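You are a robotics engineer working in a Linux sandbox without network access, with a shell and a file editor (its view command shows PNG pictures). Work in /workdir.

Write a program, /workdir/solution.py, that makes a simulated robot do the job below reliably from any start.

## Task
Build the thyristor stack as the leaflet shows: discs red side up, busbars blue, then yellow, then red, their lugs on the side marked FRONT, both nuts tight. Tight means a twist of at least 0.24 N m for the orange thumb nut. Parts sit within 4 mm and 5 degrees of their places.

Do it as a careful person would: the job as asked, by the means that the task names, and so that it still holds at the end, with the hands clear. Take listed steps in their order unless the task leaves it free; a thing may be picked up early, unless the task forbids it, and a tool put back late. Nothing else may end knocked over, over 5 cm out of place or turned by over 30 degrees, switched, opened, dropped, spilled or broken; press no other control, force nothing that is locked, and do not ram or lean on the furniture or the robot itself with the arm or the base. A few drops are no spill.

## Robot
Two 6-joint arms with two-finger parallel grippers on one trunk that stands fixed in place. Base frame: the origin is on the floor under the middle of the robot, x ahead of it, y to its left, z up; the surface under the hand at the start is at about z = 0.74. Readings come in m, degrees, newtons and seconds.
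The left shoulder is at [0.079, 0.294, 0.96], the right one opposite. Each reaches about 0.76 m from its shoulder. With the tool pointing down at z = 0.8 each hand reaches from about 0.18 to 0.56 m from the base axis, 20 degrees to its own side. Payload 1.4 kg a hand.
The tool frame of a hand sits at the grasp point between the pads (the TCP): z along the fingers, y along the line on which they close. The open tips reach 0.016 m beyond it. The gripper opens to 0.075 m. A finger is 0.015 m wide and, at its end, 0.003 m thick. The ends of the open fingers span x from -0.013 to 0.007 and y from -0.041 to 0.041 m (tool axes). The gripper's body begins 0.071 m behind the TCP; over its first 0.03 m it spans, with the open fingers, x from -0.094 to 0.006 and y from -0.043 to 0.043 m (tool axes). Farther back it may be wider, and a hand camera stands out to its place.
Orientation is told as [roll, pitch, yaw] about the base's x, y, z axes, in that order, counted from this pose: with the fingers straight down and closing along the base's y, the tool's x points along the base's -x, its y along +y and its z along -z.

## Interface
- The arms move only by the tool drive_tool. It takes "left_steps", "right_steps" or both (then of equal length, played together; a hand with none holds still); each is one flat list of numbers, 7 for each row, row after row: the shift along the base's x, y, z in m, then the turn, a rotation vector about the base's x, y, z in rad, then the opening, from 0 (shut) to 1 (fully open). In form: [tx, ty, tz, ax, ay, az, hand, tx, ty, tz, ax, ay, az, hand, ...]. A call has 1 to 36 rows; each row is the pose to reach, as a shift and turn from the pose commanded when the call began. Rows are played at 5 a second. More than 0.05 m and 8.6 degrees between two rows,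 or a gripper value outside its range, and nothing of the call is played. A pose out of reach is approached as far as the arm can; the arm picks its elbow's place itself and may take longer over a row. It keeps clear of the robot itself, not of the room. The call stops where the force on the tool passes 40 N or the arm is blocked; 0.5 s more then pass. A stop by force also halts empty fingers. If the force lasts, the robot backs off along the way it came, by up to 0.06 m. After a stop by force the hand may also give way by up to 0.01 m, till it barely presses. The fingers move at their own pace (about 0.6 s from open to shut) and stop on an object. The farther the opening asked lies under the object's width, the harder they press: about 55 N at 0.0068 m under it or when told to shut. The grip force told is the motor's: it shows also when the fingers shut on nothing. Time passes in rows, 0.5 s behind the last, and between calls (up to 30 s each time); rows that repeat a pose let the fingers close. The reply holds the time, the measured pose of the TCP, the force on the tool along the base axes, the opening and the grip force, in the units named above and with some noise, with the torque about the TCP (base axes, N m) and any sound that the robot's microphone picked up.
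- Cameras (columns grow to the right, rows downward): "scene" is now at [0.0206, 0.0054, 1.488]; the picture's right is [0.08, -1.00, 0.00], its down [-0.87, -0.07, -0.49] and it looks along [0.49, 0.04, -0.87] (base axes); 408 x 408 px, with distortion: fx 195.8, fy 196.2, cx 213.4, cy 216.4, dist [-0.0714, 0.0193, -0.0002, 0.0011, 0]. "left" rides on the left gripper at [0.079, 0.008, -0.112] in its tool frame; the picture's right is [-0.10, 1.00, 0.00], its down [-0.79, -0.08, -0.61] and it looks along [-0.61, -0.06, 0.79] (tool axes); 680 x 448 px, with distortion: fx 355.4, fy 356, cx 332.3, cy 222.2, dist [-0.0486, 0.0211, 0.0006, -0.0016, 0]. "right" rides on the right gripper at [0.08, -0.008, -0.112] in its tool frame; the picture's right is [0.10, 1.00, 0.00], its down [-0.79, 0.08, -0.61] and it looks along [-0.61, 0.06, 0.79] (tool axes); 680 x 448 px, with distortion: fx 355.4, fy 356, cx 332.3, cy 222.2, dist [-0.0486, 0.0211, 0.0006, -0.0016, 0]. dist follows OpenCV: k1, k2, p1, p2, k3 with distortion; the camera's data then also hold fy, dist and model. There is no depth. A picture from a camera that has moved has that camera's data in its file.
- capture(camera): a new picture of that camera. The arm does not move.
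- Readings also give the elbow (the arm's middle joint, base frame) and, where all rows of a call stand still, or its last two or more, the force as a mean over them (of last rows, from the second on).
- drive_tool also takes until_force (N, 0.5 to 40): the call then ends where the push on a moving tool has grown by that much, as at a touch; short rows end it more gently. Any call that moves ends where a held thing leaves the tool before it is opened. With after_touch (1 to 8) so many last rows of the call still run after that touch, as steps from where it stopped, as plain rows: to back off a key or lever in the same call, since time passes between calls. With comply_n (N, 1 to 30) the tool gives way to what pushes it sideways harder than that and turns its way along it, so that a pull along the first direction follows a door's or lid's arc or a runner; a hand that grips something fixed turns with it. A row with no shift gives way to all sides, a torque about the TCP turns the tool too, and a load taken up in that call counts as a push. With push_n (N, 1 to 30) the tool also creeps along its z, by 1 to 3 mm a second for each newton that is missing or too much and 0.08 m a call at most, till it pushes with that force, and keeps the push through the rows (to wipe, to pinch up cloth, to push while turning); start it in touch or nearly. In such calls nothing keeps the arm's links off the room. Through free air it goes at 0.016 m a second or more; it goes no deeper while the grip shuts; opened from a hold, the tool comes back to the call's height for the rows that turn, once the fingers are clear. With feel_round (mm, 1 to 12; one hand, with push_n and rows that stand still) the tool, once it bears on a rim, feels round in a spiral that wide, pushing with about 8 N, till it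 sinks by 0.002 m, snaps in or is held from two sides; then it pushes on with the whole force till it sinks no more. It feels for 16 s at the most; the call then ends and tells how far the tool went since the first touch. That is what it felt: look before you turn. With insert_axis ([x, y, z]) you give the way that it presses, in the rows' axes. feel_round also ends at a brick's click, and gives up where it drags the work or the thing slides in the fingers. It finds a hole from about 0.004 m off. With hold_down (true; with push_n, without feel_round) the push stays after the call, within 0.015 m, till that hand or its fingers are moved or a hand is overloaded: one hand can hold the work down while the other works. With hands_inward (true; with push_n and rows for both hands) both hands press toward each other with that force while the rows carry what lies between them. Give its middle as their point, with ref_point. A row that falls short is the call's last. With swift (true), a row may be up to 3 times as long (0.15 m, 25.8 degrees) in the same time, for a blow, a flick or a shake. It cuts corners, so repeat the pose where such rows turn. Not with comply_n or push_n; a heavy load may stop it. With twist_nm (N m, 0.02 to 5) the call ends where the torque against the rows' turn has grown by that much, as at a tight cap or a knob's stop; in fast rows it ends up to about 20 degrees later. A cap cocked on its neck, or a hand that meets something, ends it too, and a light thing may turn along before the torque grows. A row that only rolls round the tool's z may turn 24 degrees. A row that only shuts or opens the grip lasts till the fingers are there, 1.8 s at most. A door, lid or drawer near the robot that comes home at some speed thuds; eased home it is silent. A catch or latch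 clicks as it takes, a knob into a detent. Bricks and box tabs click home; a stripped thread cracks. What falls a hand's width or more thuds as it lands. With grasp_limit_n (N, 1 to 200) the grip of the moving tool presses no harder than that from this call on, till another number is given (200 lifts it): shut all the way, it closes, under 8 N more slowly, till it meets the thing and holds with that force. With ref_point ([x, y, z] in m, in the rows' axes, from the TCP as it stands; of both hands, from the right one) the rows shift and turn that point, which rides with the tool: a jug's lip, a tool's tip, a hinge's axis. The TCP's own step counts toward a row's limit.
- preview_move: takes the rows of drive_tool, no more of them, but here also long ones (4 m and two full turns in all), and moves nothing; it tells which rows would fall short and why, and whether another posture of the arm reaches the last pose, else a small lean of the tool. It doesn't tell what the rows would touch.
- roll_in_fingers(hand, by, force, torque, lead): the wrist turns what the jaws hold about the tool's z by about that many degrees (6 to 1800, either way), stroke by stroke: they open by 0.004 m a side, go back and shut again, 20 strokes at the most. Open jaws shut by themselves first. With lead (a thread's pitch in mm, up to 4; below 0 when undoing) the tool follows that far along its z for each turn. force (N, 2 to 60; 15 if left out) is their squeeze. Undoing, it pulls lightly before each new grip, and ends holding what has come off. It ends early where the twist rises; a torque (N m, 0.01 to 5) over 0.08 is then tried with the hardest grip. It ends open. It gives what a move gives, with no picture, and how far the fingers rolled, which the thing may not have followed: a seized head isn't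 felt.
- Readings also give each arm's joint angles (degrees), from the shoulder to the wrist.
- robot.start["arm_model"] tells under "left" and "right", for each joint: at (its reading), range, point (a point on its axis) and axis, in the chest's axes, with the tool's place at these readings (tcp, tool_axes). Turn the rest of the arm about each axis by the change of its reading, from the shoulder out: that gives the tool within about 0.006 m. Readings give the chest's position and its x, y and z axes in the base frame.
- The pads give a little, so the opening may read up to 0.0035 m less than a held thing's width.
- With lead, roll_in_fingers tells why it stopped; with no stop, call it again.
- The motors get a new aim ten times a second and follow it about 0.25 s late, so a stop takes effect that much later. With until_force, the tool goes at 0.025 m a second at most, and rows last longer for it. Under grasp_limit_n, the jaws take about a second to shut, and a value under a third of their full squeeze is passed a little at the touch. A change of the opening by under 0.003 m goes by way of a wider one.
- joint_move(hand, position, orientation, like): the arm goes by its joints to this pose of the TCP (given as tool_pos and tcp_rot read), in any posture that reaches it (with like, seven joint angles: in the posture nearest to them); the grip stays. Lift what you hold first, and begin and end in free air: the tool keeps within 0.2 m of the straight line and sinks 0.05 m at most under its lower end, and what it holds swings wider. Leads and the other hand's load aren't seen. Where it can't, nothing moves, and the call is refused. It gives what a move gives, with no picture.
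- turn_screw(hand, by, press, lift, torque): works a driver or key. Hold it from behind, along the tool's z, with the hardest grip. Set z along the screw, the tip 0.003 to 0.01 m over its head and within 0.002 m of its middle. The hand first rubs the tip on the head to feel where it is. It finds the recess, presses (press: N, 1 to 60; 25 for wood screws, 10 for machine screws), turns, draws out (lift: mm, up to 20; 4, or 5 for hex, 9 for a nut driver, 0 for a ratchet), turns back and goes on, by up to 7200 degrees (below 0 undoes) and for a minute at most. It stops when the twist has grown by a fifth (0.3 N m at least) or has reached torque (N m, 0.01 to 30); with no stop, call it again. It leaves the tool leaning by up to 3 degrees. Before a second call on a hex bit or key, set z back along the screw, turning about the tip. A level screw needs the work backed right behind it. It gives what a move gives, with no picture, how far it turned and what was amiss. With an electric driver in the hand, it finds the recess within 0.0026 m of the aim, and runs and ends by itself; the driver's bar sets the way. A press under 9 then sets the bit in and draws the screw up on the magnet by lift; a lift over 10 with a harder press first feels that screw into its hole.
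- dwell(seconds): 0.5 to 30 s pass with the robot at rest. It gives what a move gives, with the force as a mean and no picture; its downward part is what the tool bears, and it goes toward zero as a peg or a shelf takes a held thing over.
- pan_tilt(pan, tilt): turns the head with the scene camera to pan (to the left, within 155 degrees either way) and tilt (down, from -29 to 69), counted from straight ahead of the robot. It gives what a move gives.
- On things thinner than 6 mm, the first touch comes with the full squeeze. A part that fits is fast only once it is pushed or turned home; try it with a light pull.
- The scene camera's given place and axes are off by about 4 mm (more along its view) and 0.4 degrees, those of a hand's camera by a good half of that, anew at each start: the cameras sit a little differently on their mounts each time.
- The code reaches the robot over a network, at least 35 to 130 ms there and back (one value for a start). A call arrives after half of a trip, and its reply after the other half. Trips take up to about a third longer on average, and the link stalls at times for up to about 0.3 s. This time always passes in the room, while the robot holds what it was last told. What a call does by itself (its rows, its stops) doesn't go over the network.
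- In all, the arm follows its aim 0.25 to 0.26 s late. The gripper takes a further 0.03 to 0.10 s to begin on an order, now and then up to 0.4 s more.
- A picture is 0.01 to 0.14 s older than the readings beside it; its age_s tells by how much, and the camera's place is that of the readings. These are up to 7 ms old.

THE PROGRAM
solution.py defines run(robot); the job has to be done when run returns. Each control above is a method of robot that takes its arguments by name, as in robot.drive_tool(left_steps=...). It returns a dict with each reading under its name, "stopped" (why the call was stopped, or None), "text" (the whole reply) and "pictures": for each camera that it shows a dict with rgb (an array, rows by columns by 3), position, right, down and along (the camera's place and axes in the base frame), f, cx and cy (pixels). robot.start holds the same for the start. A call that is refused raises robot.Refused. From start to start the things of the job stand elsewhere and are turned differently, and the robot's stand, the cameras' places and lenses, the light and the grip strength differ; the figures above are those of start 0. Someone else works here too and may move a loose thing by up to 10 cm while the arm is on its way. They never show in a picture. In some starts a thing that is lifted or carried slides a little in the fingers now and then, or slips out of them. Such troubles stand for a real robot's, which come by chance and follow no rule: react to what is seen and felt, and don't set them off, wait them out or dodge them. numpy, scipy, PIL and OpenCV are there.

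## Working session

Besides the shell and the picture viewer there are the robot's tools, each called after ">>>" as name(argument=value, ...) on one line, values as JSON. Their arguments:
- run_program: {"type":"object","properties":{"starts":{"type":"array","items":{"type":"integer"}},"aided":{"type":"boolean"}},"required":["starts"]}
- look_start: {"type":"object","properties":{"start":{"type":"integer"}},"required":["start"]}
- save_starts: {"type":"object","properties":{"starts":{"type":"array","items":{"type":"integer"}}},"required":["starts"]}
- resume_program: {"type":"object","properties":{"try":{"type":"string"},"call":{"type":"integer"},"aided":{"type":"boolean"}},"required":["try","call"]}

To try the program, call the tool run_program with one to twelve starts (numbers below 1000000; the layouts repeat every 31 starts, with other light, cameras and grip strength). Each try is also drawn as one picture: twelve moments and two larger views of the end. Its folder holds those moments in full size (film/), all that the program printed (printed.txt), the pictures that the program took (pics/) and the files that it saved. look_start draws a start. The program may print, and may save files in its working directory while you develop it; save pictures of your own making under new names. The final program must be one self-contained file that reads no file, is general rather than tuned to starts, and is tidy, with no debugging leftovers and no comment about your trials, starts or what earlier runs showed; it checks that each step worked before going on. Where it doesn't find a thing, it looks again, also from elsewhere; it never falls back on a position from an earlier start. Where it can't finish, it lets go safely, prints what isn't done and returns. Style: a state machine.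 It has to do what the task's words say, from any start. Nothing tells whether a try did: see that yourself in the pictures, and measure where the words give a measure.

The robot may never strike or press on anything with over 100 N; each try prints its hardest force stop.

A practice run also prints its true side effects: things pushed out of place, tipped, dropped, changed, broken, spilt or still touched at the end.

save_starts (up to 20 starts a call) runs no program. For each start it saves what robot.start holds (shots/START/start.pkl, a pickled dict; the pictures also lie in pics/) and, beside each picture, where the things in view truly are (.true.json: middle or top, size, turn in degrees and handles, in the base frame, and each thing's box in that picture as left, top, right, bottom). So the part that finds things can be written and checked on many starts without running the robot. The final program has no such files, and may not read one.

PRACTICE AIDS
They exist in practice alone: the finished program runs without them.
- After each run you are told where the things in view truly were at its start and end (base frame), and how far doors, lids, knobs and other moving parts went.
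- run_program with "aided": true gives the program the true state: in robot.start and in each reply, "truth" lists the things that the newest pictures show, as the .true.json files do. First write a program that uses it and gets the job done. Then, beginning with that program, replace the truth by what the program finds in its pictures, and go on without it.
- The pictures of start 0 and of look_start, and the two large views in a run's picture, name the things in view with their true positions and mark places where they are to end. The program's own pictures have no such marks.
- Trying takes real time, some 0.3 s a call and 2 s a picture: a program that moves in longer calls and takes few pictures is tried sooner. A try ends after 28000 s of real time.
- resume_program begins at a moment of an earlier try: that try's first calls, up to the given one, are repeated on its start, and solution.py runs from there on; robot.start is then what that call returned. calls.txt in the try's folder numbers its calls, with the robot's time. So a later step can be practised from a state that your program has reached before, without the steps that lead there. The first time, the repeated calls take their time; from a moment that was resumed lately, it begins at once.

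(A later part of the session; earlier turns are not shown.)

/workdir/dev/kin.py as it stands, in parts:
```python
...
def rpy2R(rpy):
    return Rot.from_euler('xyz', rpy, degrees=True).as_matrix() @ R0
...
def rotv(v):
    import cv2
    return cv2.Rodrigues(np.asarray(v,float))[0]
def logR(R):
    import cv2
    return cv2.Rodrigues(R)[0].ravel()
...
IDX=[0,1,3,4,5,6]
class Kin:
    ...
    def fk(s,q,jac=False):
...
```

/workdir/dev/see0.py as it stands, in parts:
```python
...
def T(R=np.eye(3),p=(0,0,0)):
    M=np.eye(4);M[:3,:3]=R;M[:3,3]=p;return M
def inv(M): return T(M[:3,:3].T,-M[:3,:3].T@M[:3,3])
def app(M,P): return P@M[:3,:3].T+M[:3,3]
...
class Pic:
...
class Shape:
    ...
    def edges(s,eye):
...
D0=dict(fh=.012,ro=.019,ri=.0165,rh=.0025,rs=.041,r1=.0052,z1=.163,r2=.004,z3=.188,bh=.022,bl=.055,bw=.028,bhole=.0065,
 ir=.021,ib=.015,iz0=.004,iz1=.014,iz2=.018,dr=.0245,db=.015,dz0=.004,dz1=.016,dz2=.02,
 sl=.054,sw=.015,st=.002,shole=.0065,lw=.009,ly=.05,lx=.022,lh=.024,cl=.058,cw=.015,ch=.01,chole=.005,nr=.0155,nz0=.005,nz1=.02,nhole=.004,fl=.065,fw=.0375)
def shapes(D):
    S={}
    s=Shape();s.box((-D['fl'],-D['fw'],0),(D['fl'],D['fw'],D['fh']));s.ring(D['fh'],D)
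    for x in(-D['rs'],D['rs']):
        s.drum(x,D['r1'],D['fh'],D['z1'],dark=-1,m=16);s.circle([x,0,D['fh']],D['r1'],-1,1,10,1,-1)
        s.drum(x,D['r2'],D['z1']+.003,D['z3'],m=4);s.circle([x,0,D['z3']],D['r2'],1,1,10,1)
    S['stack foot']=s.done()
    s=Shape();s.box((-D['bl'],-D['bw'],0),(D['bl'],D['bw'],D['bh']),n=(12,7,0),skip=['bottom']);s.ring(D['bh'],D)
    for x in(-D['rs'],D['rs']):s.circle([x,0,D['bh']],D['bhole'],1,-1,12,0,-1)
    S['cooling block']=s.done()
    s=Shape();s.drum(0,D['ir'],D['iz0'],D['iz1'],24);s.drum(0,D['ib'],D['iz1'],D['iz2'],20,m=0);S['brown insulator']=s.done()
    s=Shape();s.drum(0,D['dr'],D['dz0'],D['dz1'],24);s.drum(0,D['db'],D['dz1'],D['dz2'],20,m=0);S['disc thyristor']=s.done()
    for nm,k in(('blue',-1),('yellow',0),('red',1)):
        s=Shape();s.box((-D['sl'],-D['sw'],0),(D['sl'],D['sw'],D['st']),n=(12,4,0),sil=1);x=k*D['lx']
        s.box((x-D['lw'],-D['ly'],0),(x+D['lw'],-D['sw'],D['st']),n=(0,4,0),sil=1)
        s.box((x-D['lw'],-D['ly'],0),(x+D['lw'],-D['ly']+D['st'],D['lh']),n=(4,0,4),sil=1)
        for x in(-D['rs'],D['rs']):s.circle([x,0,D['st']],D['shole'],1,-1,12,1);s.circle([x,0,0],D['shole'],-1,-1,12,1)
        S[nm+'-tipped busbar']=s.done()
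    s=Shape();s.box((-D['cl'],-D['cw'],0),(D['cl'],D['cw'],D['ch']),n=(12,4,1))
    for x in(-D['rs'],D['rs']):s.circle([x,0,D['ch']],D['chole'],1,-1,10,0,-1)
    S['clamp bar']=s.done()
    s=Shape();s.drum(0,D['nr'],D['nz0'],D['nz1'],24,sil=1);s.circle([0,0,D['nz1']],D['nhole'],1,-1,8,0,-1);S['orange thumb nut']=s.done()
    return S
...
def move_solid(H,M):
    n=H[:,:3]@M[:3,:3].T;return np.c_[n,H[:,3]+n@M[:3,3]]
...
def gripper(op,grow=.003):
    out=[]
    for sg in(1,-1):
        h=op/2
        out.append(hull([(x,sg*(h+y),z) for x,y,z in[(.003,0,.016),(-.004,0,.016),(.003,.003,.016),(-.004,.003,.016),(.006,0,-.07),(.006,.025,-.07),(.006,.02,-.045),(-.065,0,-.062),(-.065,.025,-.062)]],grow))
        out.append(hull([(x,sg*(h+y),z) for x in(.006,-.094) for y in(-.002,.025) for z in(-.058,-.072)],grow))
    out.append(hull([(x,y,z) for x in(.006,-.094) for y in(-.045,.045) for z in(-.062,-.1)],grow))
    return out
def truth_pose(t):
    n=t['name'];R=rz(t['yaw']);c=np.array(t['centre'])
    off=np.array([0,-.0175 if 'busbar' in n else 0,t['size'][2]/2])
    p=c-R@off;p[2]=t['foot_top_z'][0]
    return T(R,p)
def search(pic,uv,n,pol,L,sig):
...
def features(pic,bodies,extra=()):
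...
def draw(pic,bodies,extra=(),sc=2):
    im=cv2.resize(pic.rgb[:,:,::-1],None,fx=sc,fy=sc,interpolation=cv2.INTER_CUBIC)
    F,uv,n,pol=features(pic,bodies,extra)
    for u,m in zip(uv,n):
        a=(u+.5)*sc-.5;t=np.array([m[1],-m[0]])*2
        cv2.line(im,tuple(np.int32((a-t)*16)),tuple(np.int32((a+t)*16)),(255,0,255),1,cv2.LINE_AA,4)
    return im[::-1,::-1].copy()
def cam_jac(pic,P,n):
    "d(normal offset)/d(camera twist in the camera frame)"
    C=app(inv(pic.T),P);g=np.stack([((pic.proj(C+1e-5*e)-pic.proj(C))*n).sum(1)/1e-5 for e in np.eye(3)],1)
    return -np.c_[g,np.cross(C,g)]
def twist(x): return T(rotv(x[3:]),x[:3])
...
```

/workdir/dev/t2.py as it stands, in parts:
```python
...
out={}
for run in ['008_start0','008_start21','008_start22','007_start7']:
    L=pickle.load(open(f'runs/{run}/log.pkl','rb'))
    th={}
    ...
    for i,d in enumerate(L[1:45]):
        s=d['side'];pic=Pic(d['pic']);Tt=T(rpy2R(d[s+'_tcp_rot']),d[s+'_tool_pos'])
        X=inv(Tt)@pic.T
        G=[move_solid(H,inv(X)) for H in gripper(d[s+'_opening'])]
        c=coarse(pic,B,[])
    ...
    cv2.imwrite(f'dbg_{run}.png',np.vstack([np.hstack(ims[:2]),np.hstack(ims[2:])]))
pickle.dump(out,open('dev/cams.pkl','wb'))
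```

View /workdir/dbg_008_start0.png

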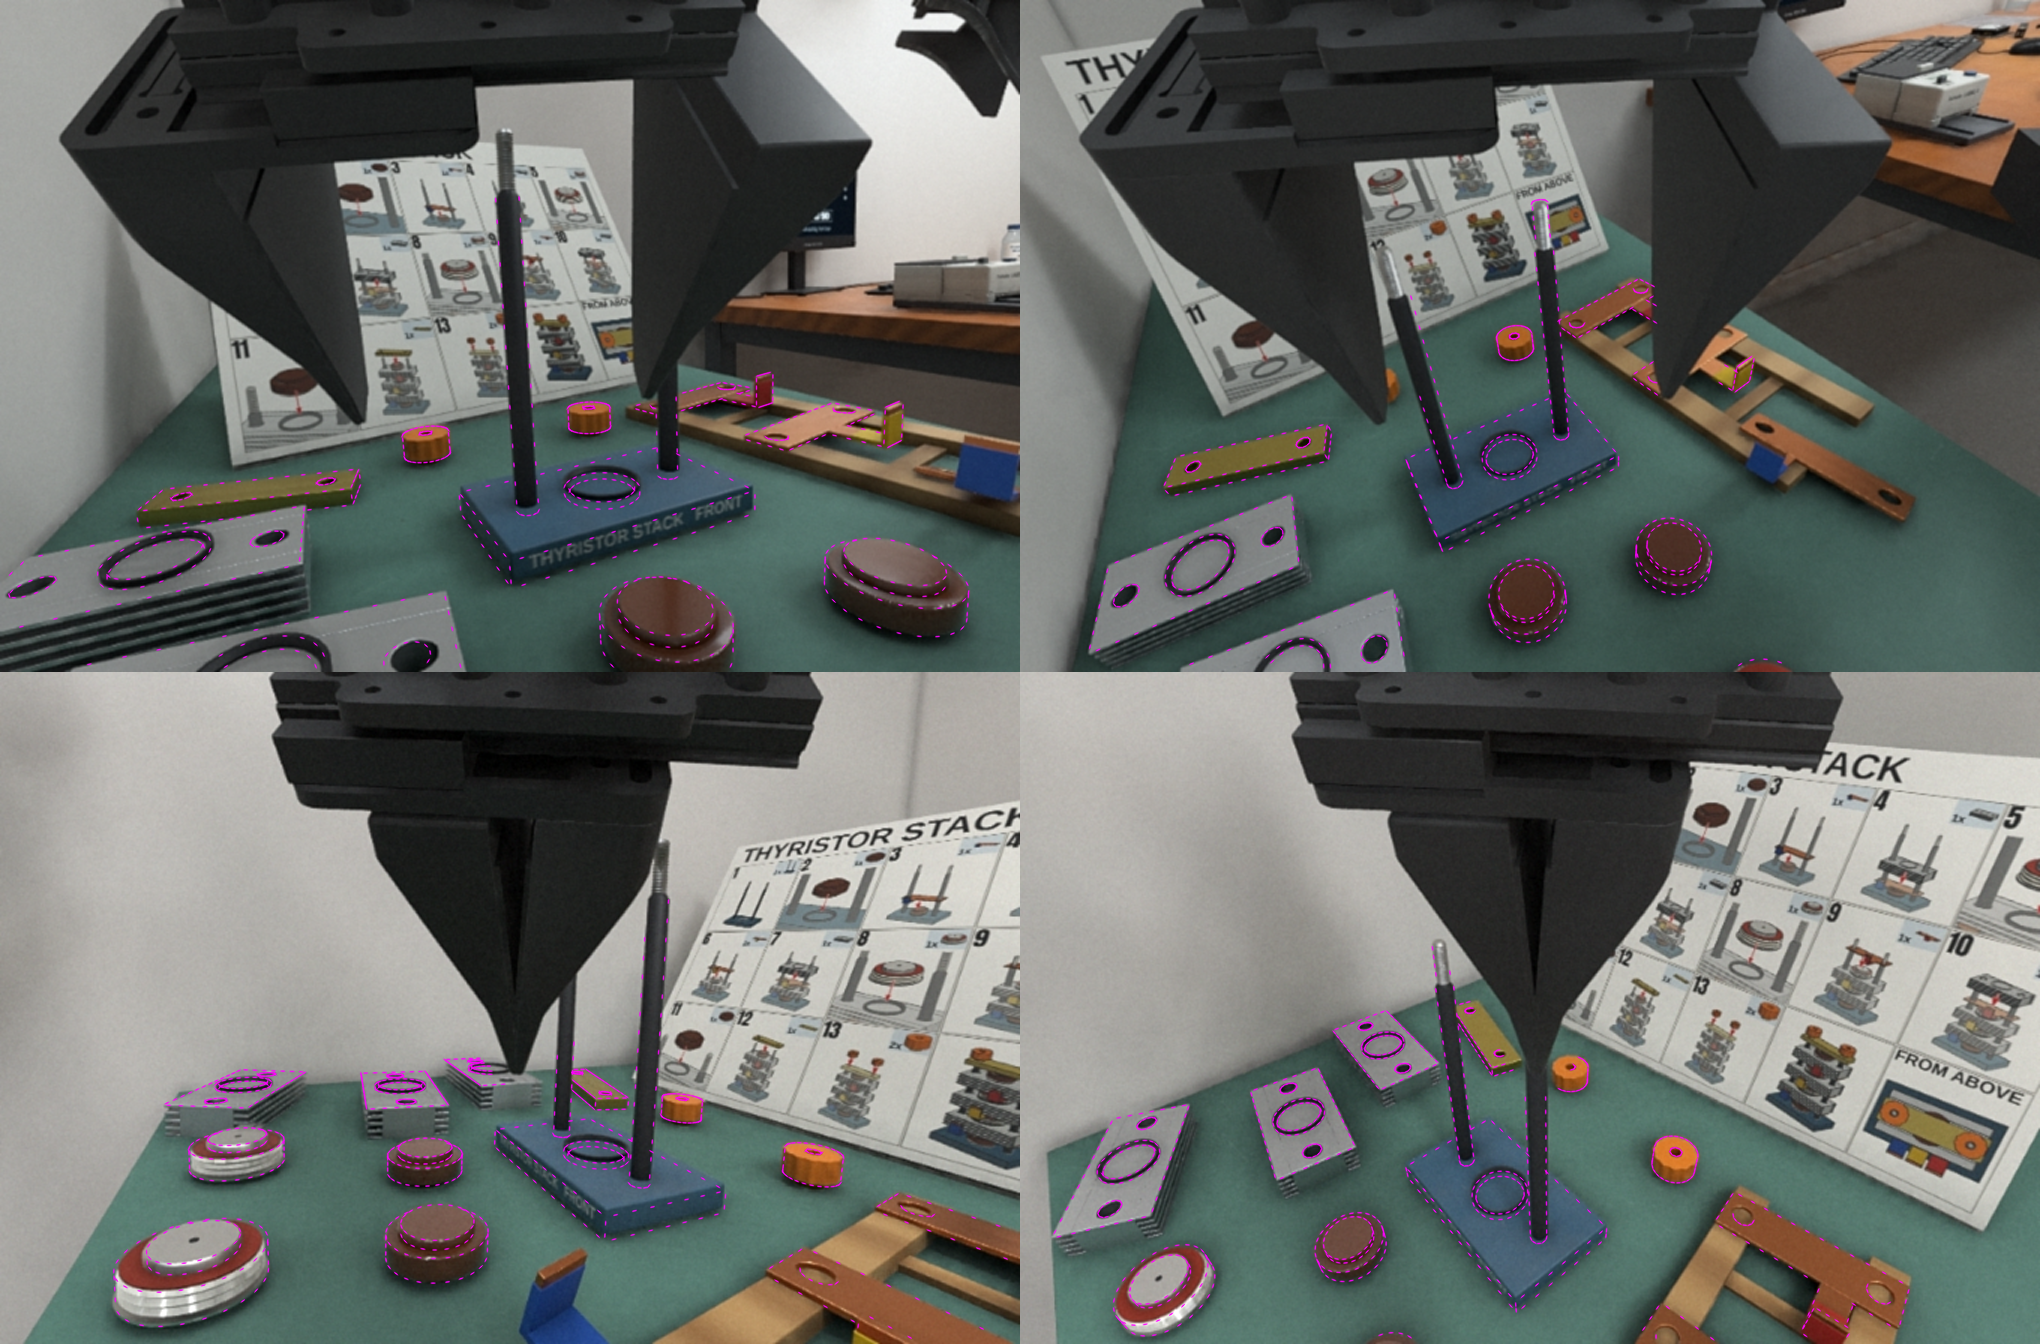

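```bash
cd /workdir; cat > dev/t3.py <<'E'
import sys,pickle;sys.path.insert(0,'dev')
from see0 import *
D=dict(D0);D.update(fh=.015,f0=.002)
import see0
_sh=see0.shapes
def shapes(D):
    S=_sh(D);E=S['stack foot'].E;E[np.abs(E[:,2])<1e-9,2]=D['f0'];return S
cams=pickle.load(open('dev/cams.pkl','rb'))
pics=[];objs=[]
for run in ['008_start0','008_start21','008_start22']:
    L=pickle.load(open(f'runs/{run}/log.pkl','rb'));th,res=cams[run]
    ob=[dict(name=t['name'],M=truth_pose(t),M0=truth_pose(t),id=len(objs)+k) for k,t in enumerate(th)];objs+=ob
    for r in res:
        d=L[r['i']];s=d['side'];pic=Pic(d['pic']);X=inv(T(rpy2R(d[s+'_tcp_rot']),d[s+'_tool_pos']))@pic.T;pic.T=r['T']
        pic.G=[move_solid(H,inv(X)) for H in gripper(d[s+'_opening'],.001)];pic.ob=ob;pic.r=r;del pic.img;pics.append(pic)
keys=[k for k in D if k not in('lx',)]+['lx'];nd=len(keys);no=len(objs)
for it,Lw in enumerate((5,4,3,2.5,2,2)):
    S=shapes(D);Sd=[shapes({**D,k:D[k]+1e-5}) for k in keys]
    N=nd+3*no;H=np.zeros((N,N));g=np.zeros(N);back=[];inl=[]
    for pic in pics:
        B=[(S[o['name']],o['M']) for o in pic.ob]
        F,uv,n,pol=features(pic,B,[move_solid(h,pic.T) for h in pic.G]);d,ok,m=search(pic,uv,n,pol,Lw,Lw*.7)
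        Jc=cam_jac(pic,F[:,:3],n);gw=-Jc[:,:3]@pic.T[:3,:3].T;J=np.zeros((len(F),N))
        for bi,o in enumerate(pic.ob):
            k=F[:,9]==bi
            if not k.any():continue
            idx=F[k,10].astype(int);eye=app(inv(o['M']),pic.T[:3,3]);P0=S[o['name']].edges(eye)[0][idx]
            for j in range(nd):
                s2=Sd[j][o['name']]
                if np.array_equal(s2.E,S[o['name']].E) and np.array_equal(s2.cyl,S[o['name']].cyl):continue
                J[k,j]=(((s2.edges(eye)[0][idx]-P0)/1e-5@o['M'][:3,:3].T)*gw[k]).sum(1)
            c=nd+3*o['id'];J[k,c:c+2]=gw[k,:2];J[k,c+2]=(np.cross(Z,F[k,:3]-o['M'][:3,3])*gw[k]).sum(1)
        w=ok/(1+(d/(Lw*.4))**2)**2;inl.append((ok&(abs(d)<1)).mean())
        A=np.linalg.inv((Jc.T*w)@Jc+np.eye(6));Bm=(Jc.T*w)@J;gc=(Jc.T*w)@d
        H+=(J.T*w)@J-Bm.T@A@Bm;g+=(J.T*w)@d-Bm.T@A@gc;back.append((A,Bm,gc))
    H[np.arange(nd),np.arange(nd)]+=1e5
    for o in objs:
        c=nd+3*o['id'];e=np.r_[(o['M0']-o['M'])[:2,3],logR(o['M0'][:3,:3]@o['M'][:3,:3].T)[2]];W=np.array([1e8,1e8,1e5])
        H[range(c,c+3),range(c,c+3)]+=W;g[c:c+3]+=W*e
    x=np.linalg.solve(H,g)
    for j,k in enumerate(keys):D[k]+=x[j]
    for o in objs:
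        c=nd+3*o['id'];o['M']=T(rotv([0,0,x[c+2]])@o['M'][:3,:3],o['M'][:3,3]+[x[c],x[c+1],0])
    for pic,(A,Bm,gc) in zip(pics,back): pic.T=pic.T@twist(A@(gc-Bm@x));pic.r['T']=pic.T
    print(it,np.mean(inl),np.min(inl))
print({k:round(float(v*1e3),2) for k,v in D.items()})
pickle.dump(cams,open('dev/cams2.pkl','wb'));pickle.dump((D,objs),open('dev/dims.pkl','wb'))
S=shapes(D)
ims=[draw(p,[(S[o['name']],o['M']) for o in p.ob],[move_solid(h,p.T) for h in p.G],sc=3) for p in(pics[1],pics[26])]
cv2.imwrite('m.png',np.vstack([i[500:] for i in ims]))
E
time python3 dev/t3.py
```

```text
0 0.7261800516598795 0.5939643347050755
1 0.8406049056047926 0.6910344827586207
2 0.8594963870672092 0.7219917012448133
3 0.8630393251397 0.7223756906077348
4 0.8634368734902966 0.7188365650969529
5 0.8623444616514414 0.7170596393897365
{'fh': 15.15, 'ro': 19.38, 'ri': 16.99, 'rh': 2.89, 'rs': 42.0, 'r1': 5.16, 'z1': 163.0, 'r2': 3.62, 'z3': 187.11, 'bh': 21.32, 'bl': 55.25, 'bw': 28.3, 'bhole': 6.42, 'ir': 20.74, 'ib': 15.5, 'iz0': 4.24, 'iz1': 12.84, 'iz2': 17.66, 'dr': 23.36, 'db': 15.45, 'dz0': 2.47, 'dz1': 15.5, 'dz2': 19.63, 'sl': 53.45, 'sw': 14.23, 'st': 3.0, 'shole': 7.14, 'lw': 9.08, 'ly': 50.1, 'lx': 21.86, 'lh': 23.87, 'cl': 58.07, 'cw': 15.25, 'ch': 9.08, 'chole': 4.54, 'nr': 15.56, 'nz0': 5.82, 'nz1': 19.66, 'nhole': 4.08, 'fl': 64.67, 'fw': 37.22, 'f0': 0.15}
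real	0m24.083s
user	0m38.799s
sys	0m1.127s
```

View /workdir/m.png

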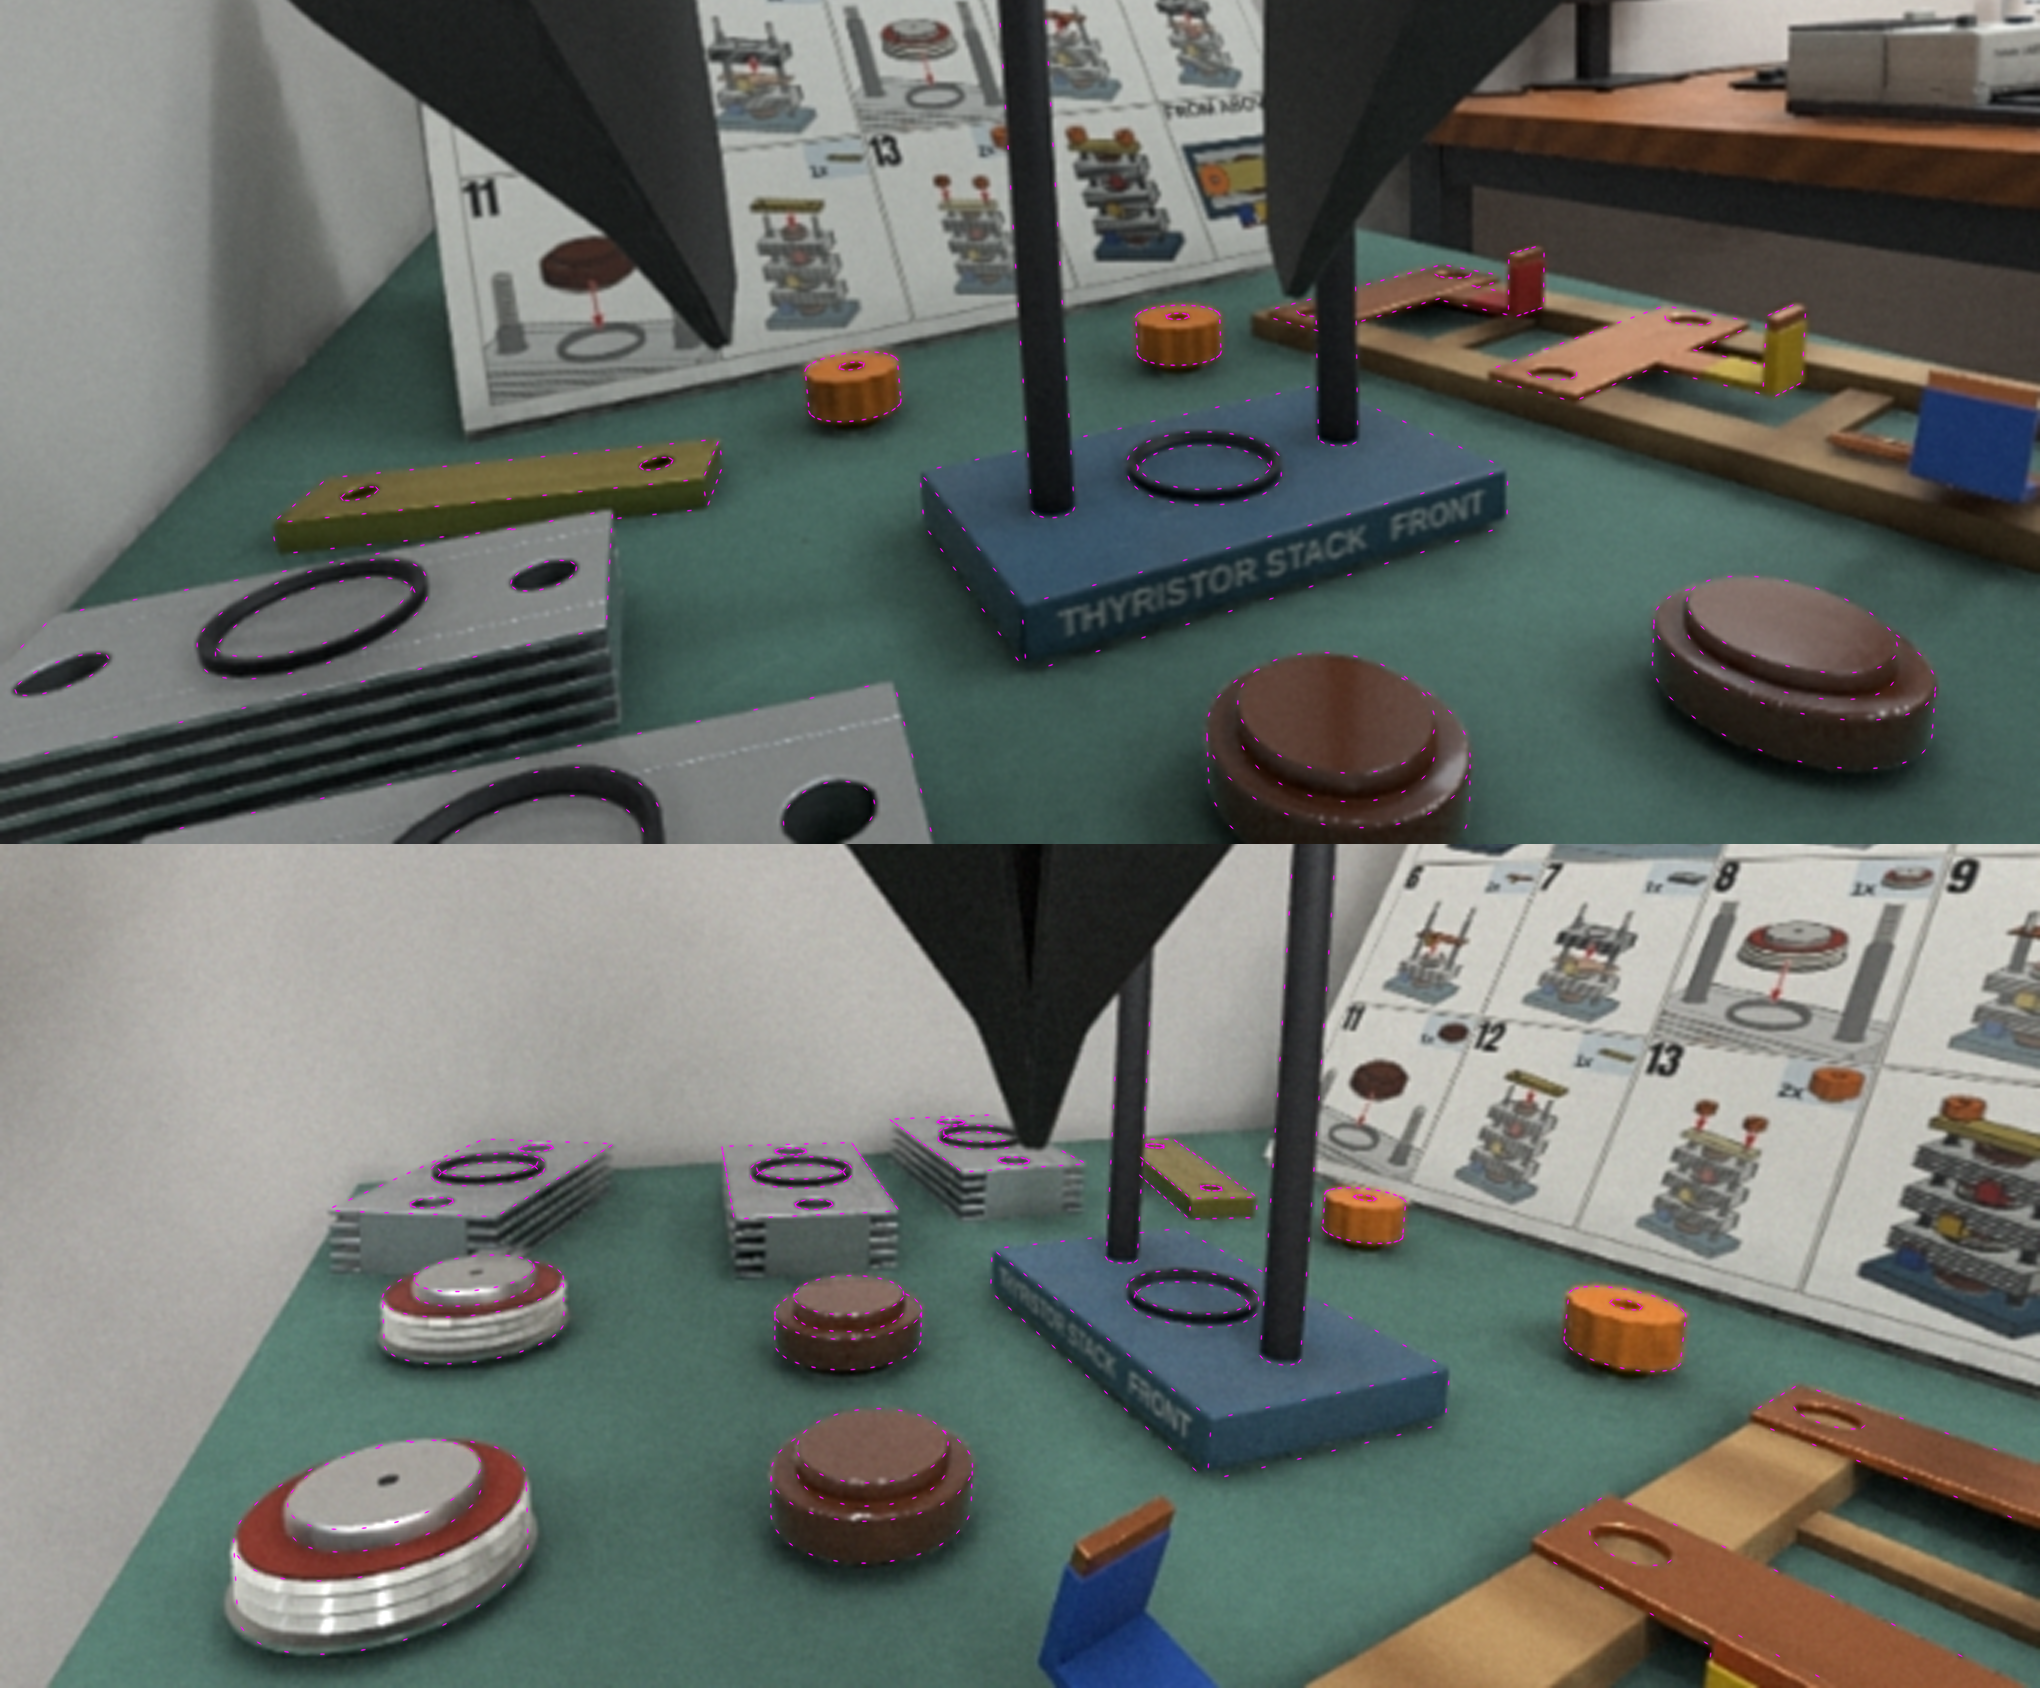

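```bash
cd /workdir; cat > dev/t4.py <<'E'
import sys,pickle;sys.path.insert(0,'dev')
from see0 import *
np.set_printoptions(precision=2,suppress=True,linewidth=200)
cams=pickle.load(open('dev/cams2.pkl','rb'))
def grav(K,q):
    p,R,J,P=K.fk(q,True);A=J[3:].T
    ms=[(1,(P[1]+P[2])/2,1.47),(2,(P[2]+P[3])/2,.98),(3,P[4],.47),(4,p+R@[-.0447,0,-.165],.4),(5,p+R@[-.04,0,-.09],.6)]
    tau=np.zeros(6)
    for j,c,m in ms:
        for i in range(j+1):tau[i]+=A[i]@np.cross(c-P[i],[0,0,-9.81*m])
    return tau
DATA=[]
for run in ['008_start0','008_start21','008_start22']:
    L=pickle.load(open(f'runs/{run}/log.pkl','rb'));st=L[0]['start']
    for side in('left','right'):
        K=Kin(st,side);rows=[];qp=None
        for r in cams[run][1]:
            d=L[r['i']]
            if d['side']!=side:continue
            pic=Pic(d['pic']);Tt=T(rpy2R(d[side+'_tcp_rot']),d[side+'_tool_pos']);X=inv(Tt)@pic.T
            q=np.radians(np.array(d[side+'_joint angles'])[IDX]);p,R,J,P=K.fk(q,True)
            Tr=r['T']@inv(X);e=np.r_[Tr[:3,3]-Tt[:3,3],logR(Tr[:3,:3]@Tt[:3,:3].T)]
            dq=np.linalg.solve(J,e);tau=grav(K,q)
            if run=='008_start0':print(side,np.degrees(q),'dq',np.degrees(dq),'tau',tau,'fk',(p-Tt[:3,3])*1e3, 'X',X[:3,3]*1e3)
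            rows.append((q,J,e,tau,R,p,np.sign(q-qp) if qp is not None else np.zeros(6)));qp=q
        DATA.append((run,side,rows))
pickle.dump(DATA,open('dev/err.pkl','wb'))
E
python3 dev/t4.py
```

```text
left [ 27.1   9.3 136.1  -7.6  84.7  -4.3] dq [ 0.74 -1.49  1.72 -1.96 -1.05 -0.  ] tau [ 0.    6.1   4.77  1.14  0.03 -0.  ] fk [-0.19 -0.25 -0.27] X [  79.5     8.04 -113.11]
left [ 15.1  40.3  87.8  20.9  59.8 -38.3] dq [ 0.12 -2.19  3.96 -3.59 -1.55 -0.15] tau [ 0.   10.65  5.32  0.9   0.19 -0.  ] fk [-0.2  -0.3  -0.07] X [  79.41    7.73 -112.97]
left [ 19.5  32.2  85.   46.7  77.7 -31.3] dq [ 0.06 -2.02  3.37 -3.14 -1.61 -0.01] tau [ 0.    9.69  5.3   0.58  0.08 -0.  ] fk [-0.21  0.68  0.09] X [  80.17    8.01 -113.04]
left [ 27.3  38.5  58.3  70.7  84.6 -38.9] dq [ 0.25 -2.85  5.3  -4.14 -1.58  0.23] tau [ 0.   10.44  5.31  0.49  0.03  0.  ] fk [-0.09  0.18 -0.2 ] X [  80.      7.77 -113.01]
left [ 28.7   3.5 111.1  38.2  79.8 -11.8] dq [ 0.64 -1.71  1.96 -2.16 -1.06  0.39] tau [ 0.    6.1   5.6   0.84  0.07 -0.  ] fk [-0.47 -0.28 -0.41] X [  79.66    7.69 -112.83]
left [ 21.   16.6 127.3   3.5  69.5 -35.8] dq [ 0.47 -1.78  2.74 -2.94 -1.29  0.13] tau [0.   7.01 4.65 0.95 0.12 0.  ] fk [-0.19  0.33 -0.51] X [  79.65    7.74 -113.25]
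left [ 22.2  50.1  32.5  85.8  79.  -55. ] dq [-0.02 -6.76 12.76 -8.01 -1.68 -0.02] tau [ 0.   11.32  5.    0.47  0.07  0.  ] fk [-0.23 -0.05 -0.14] X [  80.58    7.49 -112.89]
left [ 17.4  34.1  81.   45.3  70.1 -39.1] dq [ 0.29 -2.25  3.85 -3.39 -1.53 -0.06] tau [ 0.   10.04  5.41  0.66  0.13 -0.  ] fk [-0.34 -0.03  0.07] X [  80.19    8.13 -113.23]
left [ 25.3  44.3  49.4  78.1  88.4 -27.2] dq [ 0.17 -3.17  5.91 -4.47 -1.72  0.14] tau [ 0.   10.91  5.15  0.38  0.    0.  ] fk [-0.35 -0.49 -0.14] X [  80.09    7.86 -112.82]
left [24.3 36.6 91.8 29.7 90.2  3.2] dq [ 0.3  -1.07  2.07 -2.6  -1.64 -0.12] tau [ 0.   10.04  5.13  0.72 -0.   -0.  ] fk [-0.81  0.15 -0.25] X [  79.91    8.33 -113.46]
left [ 15.4  27.  100.3  25.1  61.8 -38.2] dq [ 0.26 -2.1   3.35 -3.1  -1.48 -0.1 ] tau [ 0.    9.02  5.28  0.83  0.18 -0.  ] fk [-0.31 -0.06 -0.08] X [  79.74    7.83 -113.47]
left [ 11.5  19.5  93.1  44.2  69.7 -40.3] dq [ 0.25 -2.26  3.16 -2.78 -1.61 -0.03] tau [0.   8.29 5.54 0.74 0.13 0.  ] fk [-0.42 -0.29  0.15] X [  79.74    7.76 -113.12]
left [ 18.9  49.3  39.7  79.6  77.2 -47.3] dq [-0.1  -4.96  9.39 -6.24 -1.7  -0.07] tau [ 0.   11.41  5.15  0.46  0.08 -0.  ] fk [-0.25 -0.01  0.36] X [  80.27    7.61 -113.12]
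left [ 30.6   9.5 128.5   3.2 100.   19.1] dq [ 0.33 -0.94  1.06 -1.58 -1.34 -0.14] tau [ 0.    6.45  5.09  1.08 -0.06 -0.  ] fk [-0.41  0.21 -0.16] X [  79.52    8.23 -112.97]
left [ 16.9  37.9  62.2  70.7  70.1 -53.1] dq [ 0.18 -3.24  5.41 -4.13 -1.66 -0.  ] tau [ 0.   10.31  5.25  0.41  0.14 -0.  ] fk [-0.16  0.51 -0.38] X [  80.07    7.43 -113.08]
left [ 13.1  24.4  98.3  29.8  62.1 -38.9] dq [ 0.19 -2.21  3.28 -2.97 -1.55 -0.1 ] tau [ 0.    8.82  5.42  0.83  0.18 -0.  ] fk [-0.22  0.19 -0.82] X [  79.9     8.06 -112.95]
left [ 20.2  46.7  34.4  86.3  80.7 -53.6] dq [ 0.01 -6.3  11.88 -7.38 -1.7   0.02] tau [ 0.   10.98  4.97  0.5   0.06  0.  ] fk [0.13 0.13 0.45] X [  79.9     7.6  -113.13]
left [ 15.7   8.5 119.7  23.6  65.  -34.3] dq [ 0.42 -2.11  2.5  -2.39 -1.38  0.1 ] tau [ 0.    6.48  5.26  0.85  0.16 -0.  ] fk [-0.39 -0.12 -0.42] X [  79.64    7.63 -113.22]
left [ 17.7  36.5  51.7  77.9  80.3 -28.6] dq [ 0.05 -3.18  5.44 -4.12 -1.69  0.01] tau [ 0.   10.1   5.2   0.52  0.06 -0.  ] fk [-0.34  0.18 -0.04] X [  79.86    7.96 -113.08]
left [ 26.3  10.1 108.1  34.8  75.6 -17.4] dq [ 0.68 -1.7   2.18 -2.32 -1.14  0.23] tau [ 0.    6.97  5.53  0.83  0.1  -0.  ] fk [-0.39  0.1  -0.31] X [  80.13    7.63 -113.41]
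left [ 20.1  19.  115.9  14.3  70.  -25.7] dq [ 0.43 -1.81  2.57 -2.65 -1.33  0.04] tau [ 0.    7.74  5.06  0.91  0.13 -0.  ] fk [-0.36  0.08 -0.22] X [  79.67    7.59 -113.1 ]
left [ 15.8  43.2  42.6  83.8  76.9 -36.6] dq [ 0.18 -4.27  7.58 -5.22 -1.77  0.03] tau [ 0.   10.7   5.05  0.44  0.09 -0.  ] fk [-0.21  0.14  0.48] X [  80.01    8.12 -113.09]
right [ 16.9  21.1  94.4  45.   69.5 -49.7] dq [-0.19 -2.32  3.   -2.7  -0.92 -0.38] tau [0.   8.38 5.41 0.66 0.14 0.  ] fk [-0.18  0.31  0.3 ] X [  78.98   -7.42 -112.07]
right [ 41.7   6.5 123.8  11.6 105.5  17.4] dq [ 0.49 -2.2   2.51 -2.38 -0.81  0.26] tau [ 0.    6.33  5.4   1.06 -0.09  0.  ] fk [-0.08  0.21  0.33] X [  79.26   -7.64 -112.31]
right [ 42.   35.7  61.8  62.6 103.6  33.7] dq [ 0.61 -3.26  5.17 -4.   -0.92  0.39] tau [ 0.   10.3   5.49  0.67 -0.09 -0.  ] fk [-0.38 -0.14 -0.17] X [  79.79   -7.4  -111.85]
right [ 48.5  17.5 101.1  37.7  98.1  18.9] dq [ 0.59 -2.27  2.88 -2.7  -0.72  0.57] tau [ 0.    7.93  5.45  0.76 -0.05 -0.  ] fk [0.02 0.37 0.35] X [  79.25   -7.2  -111.82]
right [ 46.4  16.3 127.6  -4.3 111.6  23.5] dq [ 0.59 -2.    2.59 -2.66 -0.79  0.26] tau [ 0.    7.12  4.8   1.09 -0.12 -0.  ] fk [-0.35  0.21  0.03] X [  79.68   -7.73 -111.6 ]
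right [34.6 17.7 85.2 59.7 95.6 22.8] dq [ 0.51 -2.85  3.61 -3.06 -0.92  0.36] tau [ 0.    7.97  5.46  0.61 -0.03 -0.  ] fk [-0.29  0.04 -0.1 ] X [  79.32   -7.5  -112.06]
right [ 23.6  10.9 120.7  10.5  91.1  -1. ] dq [ 0.08 -2.42  2.81 -2.57 -1.02 -0.08] tau [ 0.    6.91  5.35  1.06 -0.01  0.  ] fk [-0.44 -0.15 -0.41] X [  79.49   -7.36 -111.88]
right [ 39.2  23.9  78.4  59.4 102.2  20.1] dq [ 0.31 -2.84  3.88 -3.24 -1.05  0.34] tau [ 0.    8.82  5.48  0.63 -0.08  0.  ] fk [-0.22 -0.18  0.27] X [  79.4    -7.53 -112.08]
right [32.9 32.3 63.5 69.2 99.6 32.6] dq [ 0.47 -3.55  5.45 -4.21 -0.96  0.29] tau [ 0.    9.76  5.35  0.55 -0.06 -0.  ] fk [ 0.04 -0.12 -0.23] X [  79.66   -7.53 -112.15]
right [ 17.3  37.8  78.5  41.5  64.4 -37.2] dq [-0.1  -2.56  4.2  -3.66 -0.95 -0.31] tau [ 0.   10.5   5.45  0.71  0.17 -0.  ] fk [-0.14 -0.53 -0.34] X [  79.43   -7.73 -112.07]
right [ 20.5  42.1  68.8  55.2  73.8 -45.2] dq [-0.31 -2.8   4.61 -3.87 -0.92 -0.26] tau [ 0.   10.87  5.34  0.52  0.11 -0.  ] fk [0.02 0.05 0.15] X [  79.15   -7.65 -112.1 ]
right [  5.9  11.7 114.2  30.3  61.6 -42.3] dq [-0.64 -2.13  2.47 -2.22 -1.16 -0.78] tau [ 0.    6.91  5.24  0.75  0.19 -0.  ] fk [ 0.23 -0.62  0.17] X [  79.41   -7.54 -111.88]
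right [ 13.7  29.9  83.2  48.8  68.9 -31.3] dq [-0.24 -2.57  3.89 -3.36 -1.01 -0.39] tau [ 0.    9.52  5.41  0.62  0.15 -0.  ] fk [-0.23  0.19 -0.2 ] X [  79.11   -7.57 -112.24]
right [30.9 36.  61.6 69.  94.6  3.5] dq [-0.   -3.53  5.66 -4.33 -1.17  0.02] tau [ 0.   10.18  5.33  0.51 -0.03  0.  ] fk [ 0.01 -0.08 -0.5 ] X [  79.19   -7.4  -111.9 ]
right [ 25.8  20.  100.8  37.8  88.  -24.7] dq [ 0.08 -2.4   3.07 -2.79 -0.97 -0.07] tau [0.   8.17 5.34 0.71 0.01 0.  ] fk [-0.42  0.3  -0.59] X [  79.1    -7.58 -111.77]
right [ 46.3  11.4 111.   33.4 112.3  33.5] dq [ 0.65 -2.23  2.65 -2.37 -0.86  0.61] tau [ 0.    6.99  5.36  0.76 -0.15  0.  ] fk [-0.02 -0.12 -0.06] X [  79.29   -7.5  -111.84]
right [ 30.8   8.5 101.3  48.7  90.7 -11.1] dq [ 0.32 -2.7   2.96 -2.55 -0.92  0.14] tau [ 0.    6.75  5.53  0.71 -0.01  0.  ] fk [-0.38 -0.25 -0.56] X [  79.28   -7.43 -111.83]
right [ 45.4  25.7 103.8  15.1 111.4  25.9] dq [ 0.41 -2.03  3.02 -2.86 -0.81  0.29] tau [ 0.    8.95  5.37  1.   -0.13  0.  ] fk [-0.12 -0.09  0.3 ] X [  79.46   -7.28 -112.11]
right [ 46.1  45.7  52.9  73.5 100.4  46. ] dq [ 0.52 -3.71  6.44 -4.95 -0.89  0.43] tau [ 0.   11.11  5.2   0.37 -0.07  0.  ] fk [-0.25  0.01 -0.34] X [  79.91   -7.35 -111.89]
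right [32.6 15.3 85.  62.5 97.6 30.4] dq [ 0.46 -2.86  3.49 -2.91 -0.92  0.4 ] tau [ 0.    7.62  5.45  0.61 -0.05 -0.  ] fk [-0.61  0.12 -0.15] X [  79.56   -7.47 -111.83]
right [ 21.6   2.8 135.8  -0.8  93.4  -1.2] dq [ 0.02 -2.49  2.53 -2.26 -1.1  -0.12] tau [ 0.    5.53  5.12  1.14 -0.02  0.  ] fk [0.19 0.34 0.03] X [  79.21   -7.29 -112.04]
right [ 42.3  12.6  95.3  50.  105.9  28.6] dq [ 0.61 -2.55  3.   -2.61 -0.93  0.49] tau [ 0.    7.36  5.56  0.72 -0.11  0.  ] fk [ 0.11 -0.56  0.06] X [  79.42   -7.62 -112.04]
```

```bash
cd /workdir; cat > dev/t5.py <<'E'
import sys,pickle;sys.path.insert(0,'dev')
from see0 import *
np.set_printoptions(precision=2,suppress=True,linewidth=220)
DATA=pickle.load(open('dev/err.pkl','rb'))
def sk(v):return np.array([[0,-v[2],v[1]],[v[2],0,-v[0]],[-v[1],v[0],0]])
d=np.radians(1)
for name in ['off','off+comp','off+comp+mount','+dir','+base']:
  print(name)
  for run,side,rows in DATA:
    A=[];b=[]
    for q,J,e,tau,R,p,sg in rows:
        c=[J*d*2]
        if name!='off':c.append(J[:,1:5]*tau[1:5]/[10,5,1,1]*d*2)
        if name not in('off','off+comp'):
            c.append(np.r_[R*.0015,np.zeros((3,3))]);c.append(np.r_[sk(R@[.079,0,-.112])@R,R]*d*.2)
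        if name=='+dir':c.append(J*sg*d*.5)
        if name=='+base':c.append(np.r_[np.eye(3)*.002,np.zeros((3,3))]);c.append(np.r_[-sk(p-[0,0,.96]),np.eye(3)]*d*.3)
        W=np.array([1/.0005]*3+[1/(.15*d)]*3)
        A.append(np.hstack(c)*W[:,None]);b.append(e*W)
    A=np.vstack(A);b=np.concatenate(b);x=np.linalg.solve(A.T@A+np.eye(A.shape[1]),A.T@b)
    r=((b-A@x).reshape(-1,6)/W)*([1e3]*3+[1/d]*3)
    print(' ',run,side,'rms',r.std(0),'off',x[:6]*2,'comp',x[6:10]*2,x[10:] )
E
python3 dev/t5.py
```

```text
off
  008_start0 left rms [2.06 1.83 2.07 0.15 0.12 0.13] off [ 0.2  -1.56  2.36 -2.23 -1.61 -0.04] comp [] []
  008_start0 right rms [1.68 2.34 1.99 0.13 0.09 0.08] off [ 0.23 -2.25  2.96 -2.72 -0.95  0.11] comp [] []
  008_start21 left rms [0.46 1.14 0.6  0.05 0.06 0.14] off [ 0.38  0.48 -0.09 -0.06  1.04  0.81] comp [] []
  008_start21 right rms [3.06 2.77 1.22 0.09 0.09 0.1 ] off [-0.01  2.32 -2.01  1.2   0.12 -1.17] comp [] []
  008_start22 left rms [1.95 2.29 2.68 0.21 0.5  0.14] off [-0.12  3.04 -3.72  3.94  1.42  4.32] comp [] []
  008_start22 right rms [0.94 0.74 0.54 0.13 0.07 0.1 ] off [ 1.15  0.04 -0.41  0.52  2.96 -4.16] comp [] []
off+comp
  008_start0 left rms [1.55 1.61 0.87 0.33 0.4  0.13] off [ 0.21 -2.72  3.51 -1.64 -1.61 -0.02] comp [ 1.01 -0.68 -1.32  0.19] []
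  008_start0 right rms [1.32 1.46 0.62 0.33 0.23 0.16] off [ 0.21 -3.67  3.03 -2.58 -0.93  0.07] comp [ 1.5   0.09 -0.29  4.05] []
  008_start21 left rms [0.43 0.97 0.33 0.09 0.08 0.16] off [ 0.38  0.83 -0.31  0.15  1.26  0.82] comp [-0.38  0.23 -0.31 -1.76] []
  008_start21 right rms [2.27 1.82 0.91 0.37 0.35 0.26] off [-0.02  3.19 -3.04  1.31  0.14 -1.17] comp [-0.95  0.96 -0.22 -5.69] []
  008_start22 left rms [1.68 1.75 2.37 0.38 0.58 0.19] off [-0.11  3.8  -2.41  3.66  1.77  4.34] comp [-0.66 -1.4   0.53 -4.16] []
  008_start22 right rms [0.7  0.7  0.37 0.13 0.14 0.1 ] off [ 1.14  0.22 -0.43 -0.    2.95 -4.17] comp [-0.15 -0.07  0.76  0.12] []
off+comp+mount
  008_start0 left rms [0.59 0.62 0.45 0.1  0.13 0.16] off [-0.58 -2.73  1.81 -2.01 -2.01 -0.56] comp [ 1.33 -0.15  0.55  0.16] [ 0.38 -4.03  2.25 -1.07 -0.09  1.18]
  008_start0 right rms [0.5  0.96 0.57 0.14 0.17 0.09] off [ 0.13 -3.19  1.54 -2.25 -0.99  0.03] comp [1.63 0.18 0.36 1.64] [ 3.28  0.17  0.53  0.04 -0.67 -0.05]
  008_start21 left rms [0.48 0.81 0.31 0.06 0.04 0.14] off [ 0.43 -0.06  0.45  0.25  1.13  0.83] comp [ 0.01 -0.23 -0.19 -0.74] [ 0.19  0.88  1.58  0.1   0.3  -0.29]
  008_start21 right rms [0.6  1.21 0.55 0.11 0.1  0.11] off [-0.36  1.14 -0.86  1.12  0.01 -1.4 ] comp [-0.51  0.26  0.17 -1.07] [-3.19  1.63  4.39 -0.14  1.22 -0.54]
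  008_start22 left rms [1.44 1.3  2.31 0.16 0.51 0.15] off [-0.16  2.46 -0.94  2.92  2.03  4.26] comp [-0.47 -1.02  0.33 -1.36] [-3.12  1.35  1.4   3.31  0.18 -0.6 ]
  008_start22 right rms [0.63 0.62 0.36 0.06 0.12 0.11] off [ 1.03  0.72 -0.75  0.14  2.88 -4.2 ] comp [-0.38  0.19  0.39 -0.02] [-0.12  0.49 -1.14  0.14 -0.64 -0.35]
+dir
  008_start0 left rms [0.54 0.57 0.47 0.09 0.14 0.13] off [-0.57 -2.54  1.85 -1.9  -2.07 -0.58] comp [ 1.25 -0.23  0.43  0.98] [ 0.34 -4.08  1.94 -1.25 -0.53  1.2  -0.12 -0.04 -0.05 -0.05  0.   -0.06]
  008_start0 right rms [0.5  0.94 0.53 0.13 0.15 0.09] off [ 0.15 -3.17  1.69 -2.22 -0.99  0.04] comp [1.66 0.04 0.35 1.86] [ 3.31  0.1   0.41  0.08 -0.91 -0.03 -0.04 -0.1  -0.27 -0.28  0.03 -0.01]
  008_start21 left rms [0.31 0.5  0.25 0.04 0.05 0.08] off [0.41 0.03 0.2  0.29 1.06 0.79] comp [-0.01 -0.02 -0.19 -0.25] [ 0.    0.8   1.43 -0.14 -0.05 -0.27 -0.22 -0.05 -0.02 -0.03 -0.06 -0.11]
  008_start21 right rms [0.5  0.72 0.48 0.1  0.1  0.11] off [-0.42  1.31 -0.71  1.13  0.04 -1.39] comp [-0.54  0.04  0.15 -0.58] [-3.11  1.73  4.   -0.45  0.8  -0.56 -0.33 -0.04 -0.01  0.09 -0.13 -0.19]
  008_start22 left rms [1.43 0.95 2.3  0.19 0.49 0.11] off [-0.17  2.81 -1.74  3.14  1.9   4.24] comp [-0.51 -0.5   0.04 -1.01] [-3.06  1.14  0.48  2.54 -0.04 -0.54 -0.24  0.17  0.46  0.41 -0.17 -0.18]
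  008_start22 right rms [0.52 0.43 0.34 0.06 0.12 0.08] off [ 1.04  0.75 -0.78  0.16  2.9  -4.2 ] comp [-0.34  0.18  0.38  0.14] [-0.07  0.41 -1.29  0.1  -0.76 -0.33 -0.17 -0.01  0.04  0.02 -0.05 -0.08]
+base
  008_start0 left rms [0.41 0.59 0.36 0.08 0.05 0.12] off [-0.14 -0.97  0.45 -2.2  -1.9  -0.52] comp [ 0.57  0.24  0.48 -0.7 ] [-0.39 -2.98  1.72  0.11  0.52  0.88 -1.72  0.44  0.08  0.18 -0.54  1.43]
  008_start0 right rms [0.36 0.58 0.24 0.05 0.06 0.08] off [ 0.48 -1.07  0.18 -2.29 -1.04 -0.16] comp [0.69 0.25 0.38 0.87] [ 1.41 -0.43  0.63 -0.85  0.24  0.11 -2.44 -0.62 -0.06 -0.08 -0.76 -1.97]
  008_start21 left rms [0.45 0.71 0.34 0.05 0.04 0.14] off [ 0.19 -0.49  0.95  0.33  1.1   0.73] comp [ 0.34 -0.32 -0.12 -0.13] [ 0.17  0.35  1.23 -0.25  0.5  -0.14  0.74 -0.32 -0.25 -0.92 -0.92 -0.64]
  008_start21 right rms [0.49 0.69 0.25 0.06 0.06 0.1 ] off [-0.62 -0.61  0.38  1.19 -0.29 -1.03] comp [0.51 0.08 0.33 0.09] [-2.25  1.55  4.57 -0.16  0.49 -0.5   1.94  0.36 -1.65 -0.87 -1.47  1.53]
  008_start22 left rms [1.48 1.05 2.21 0.17 0.45 0.11] off [-0.88 -0.02  0.75  3.31  1.47  4.34] comp [ 0.72 -1.36  0.42 -0.  ] [-2.29 -0.04  1.11  2.35 -0.82 -0.21  2.62 -0.54 -3.05  1.03 -1.   -2.08]
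  008_start22 right rms [0.46 0.62 0.24 0.04 0.06 0.1 ] off [ 0.65  0.07  0.07  0.11  2.99 -4.51] comp [ 0.   -0.    0.3   0.52] [ 0.75 -0.2  -0.97 -0.37 -0.89 -0.17  0.1   2.06  0.79  0.69 -0.15  0.45]
```

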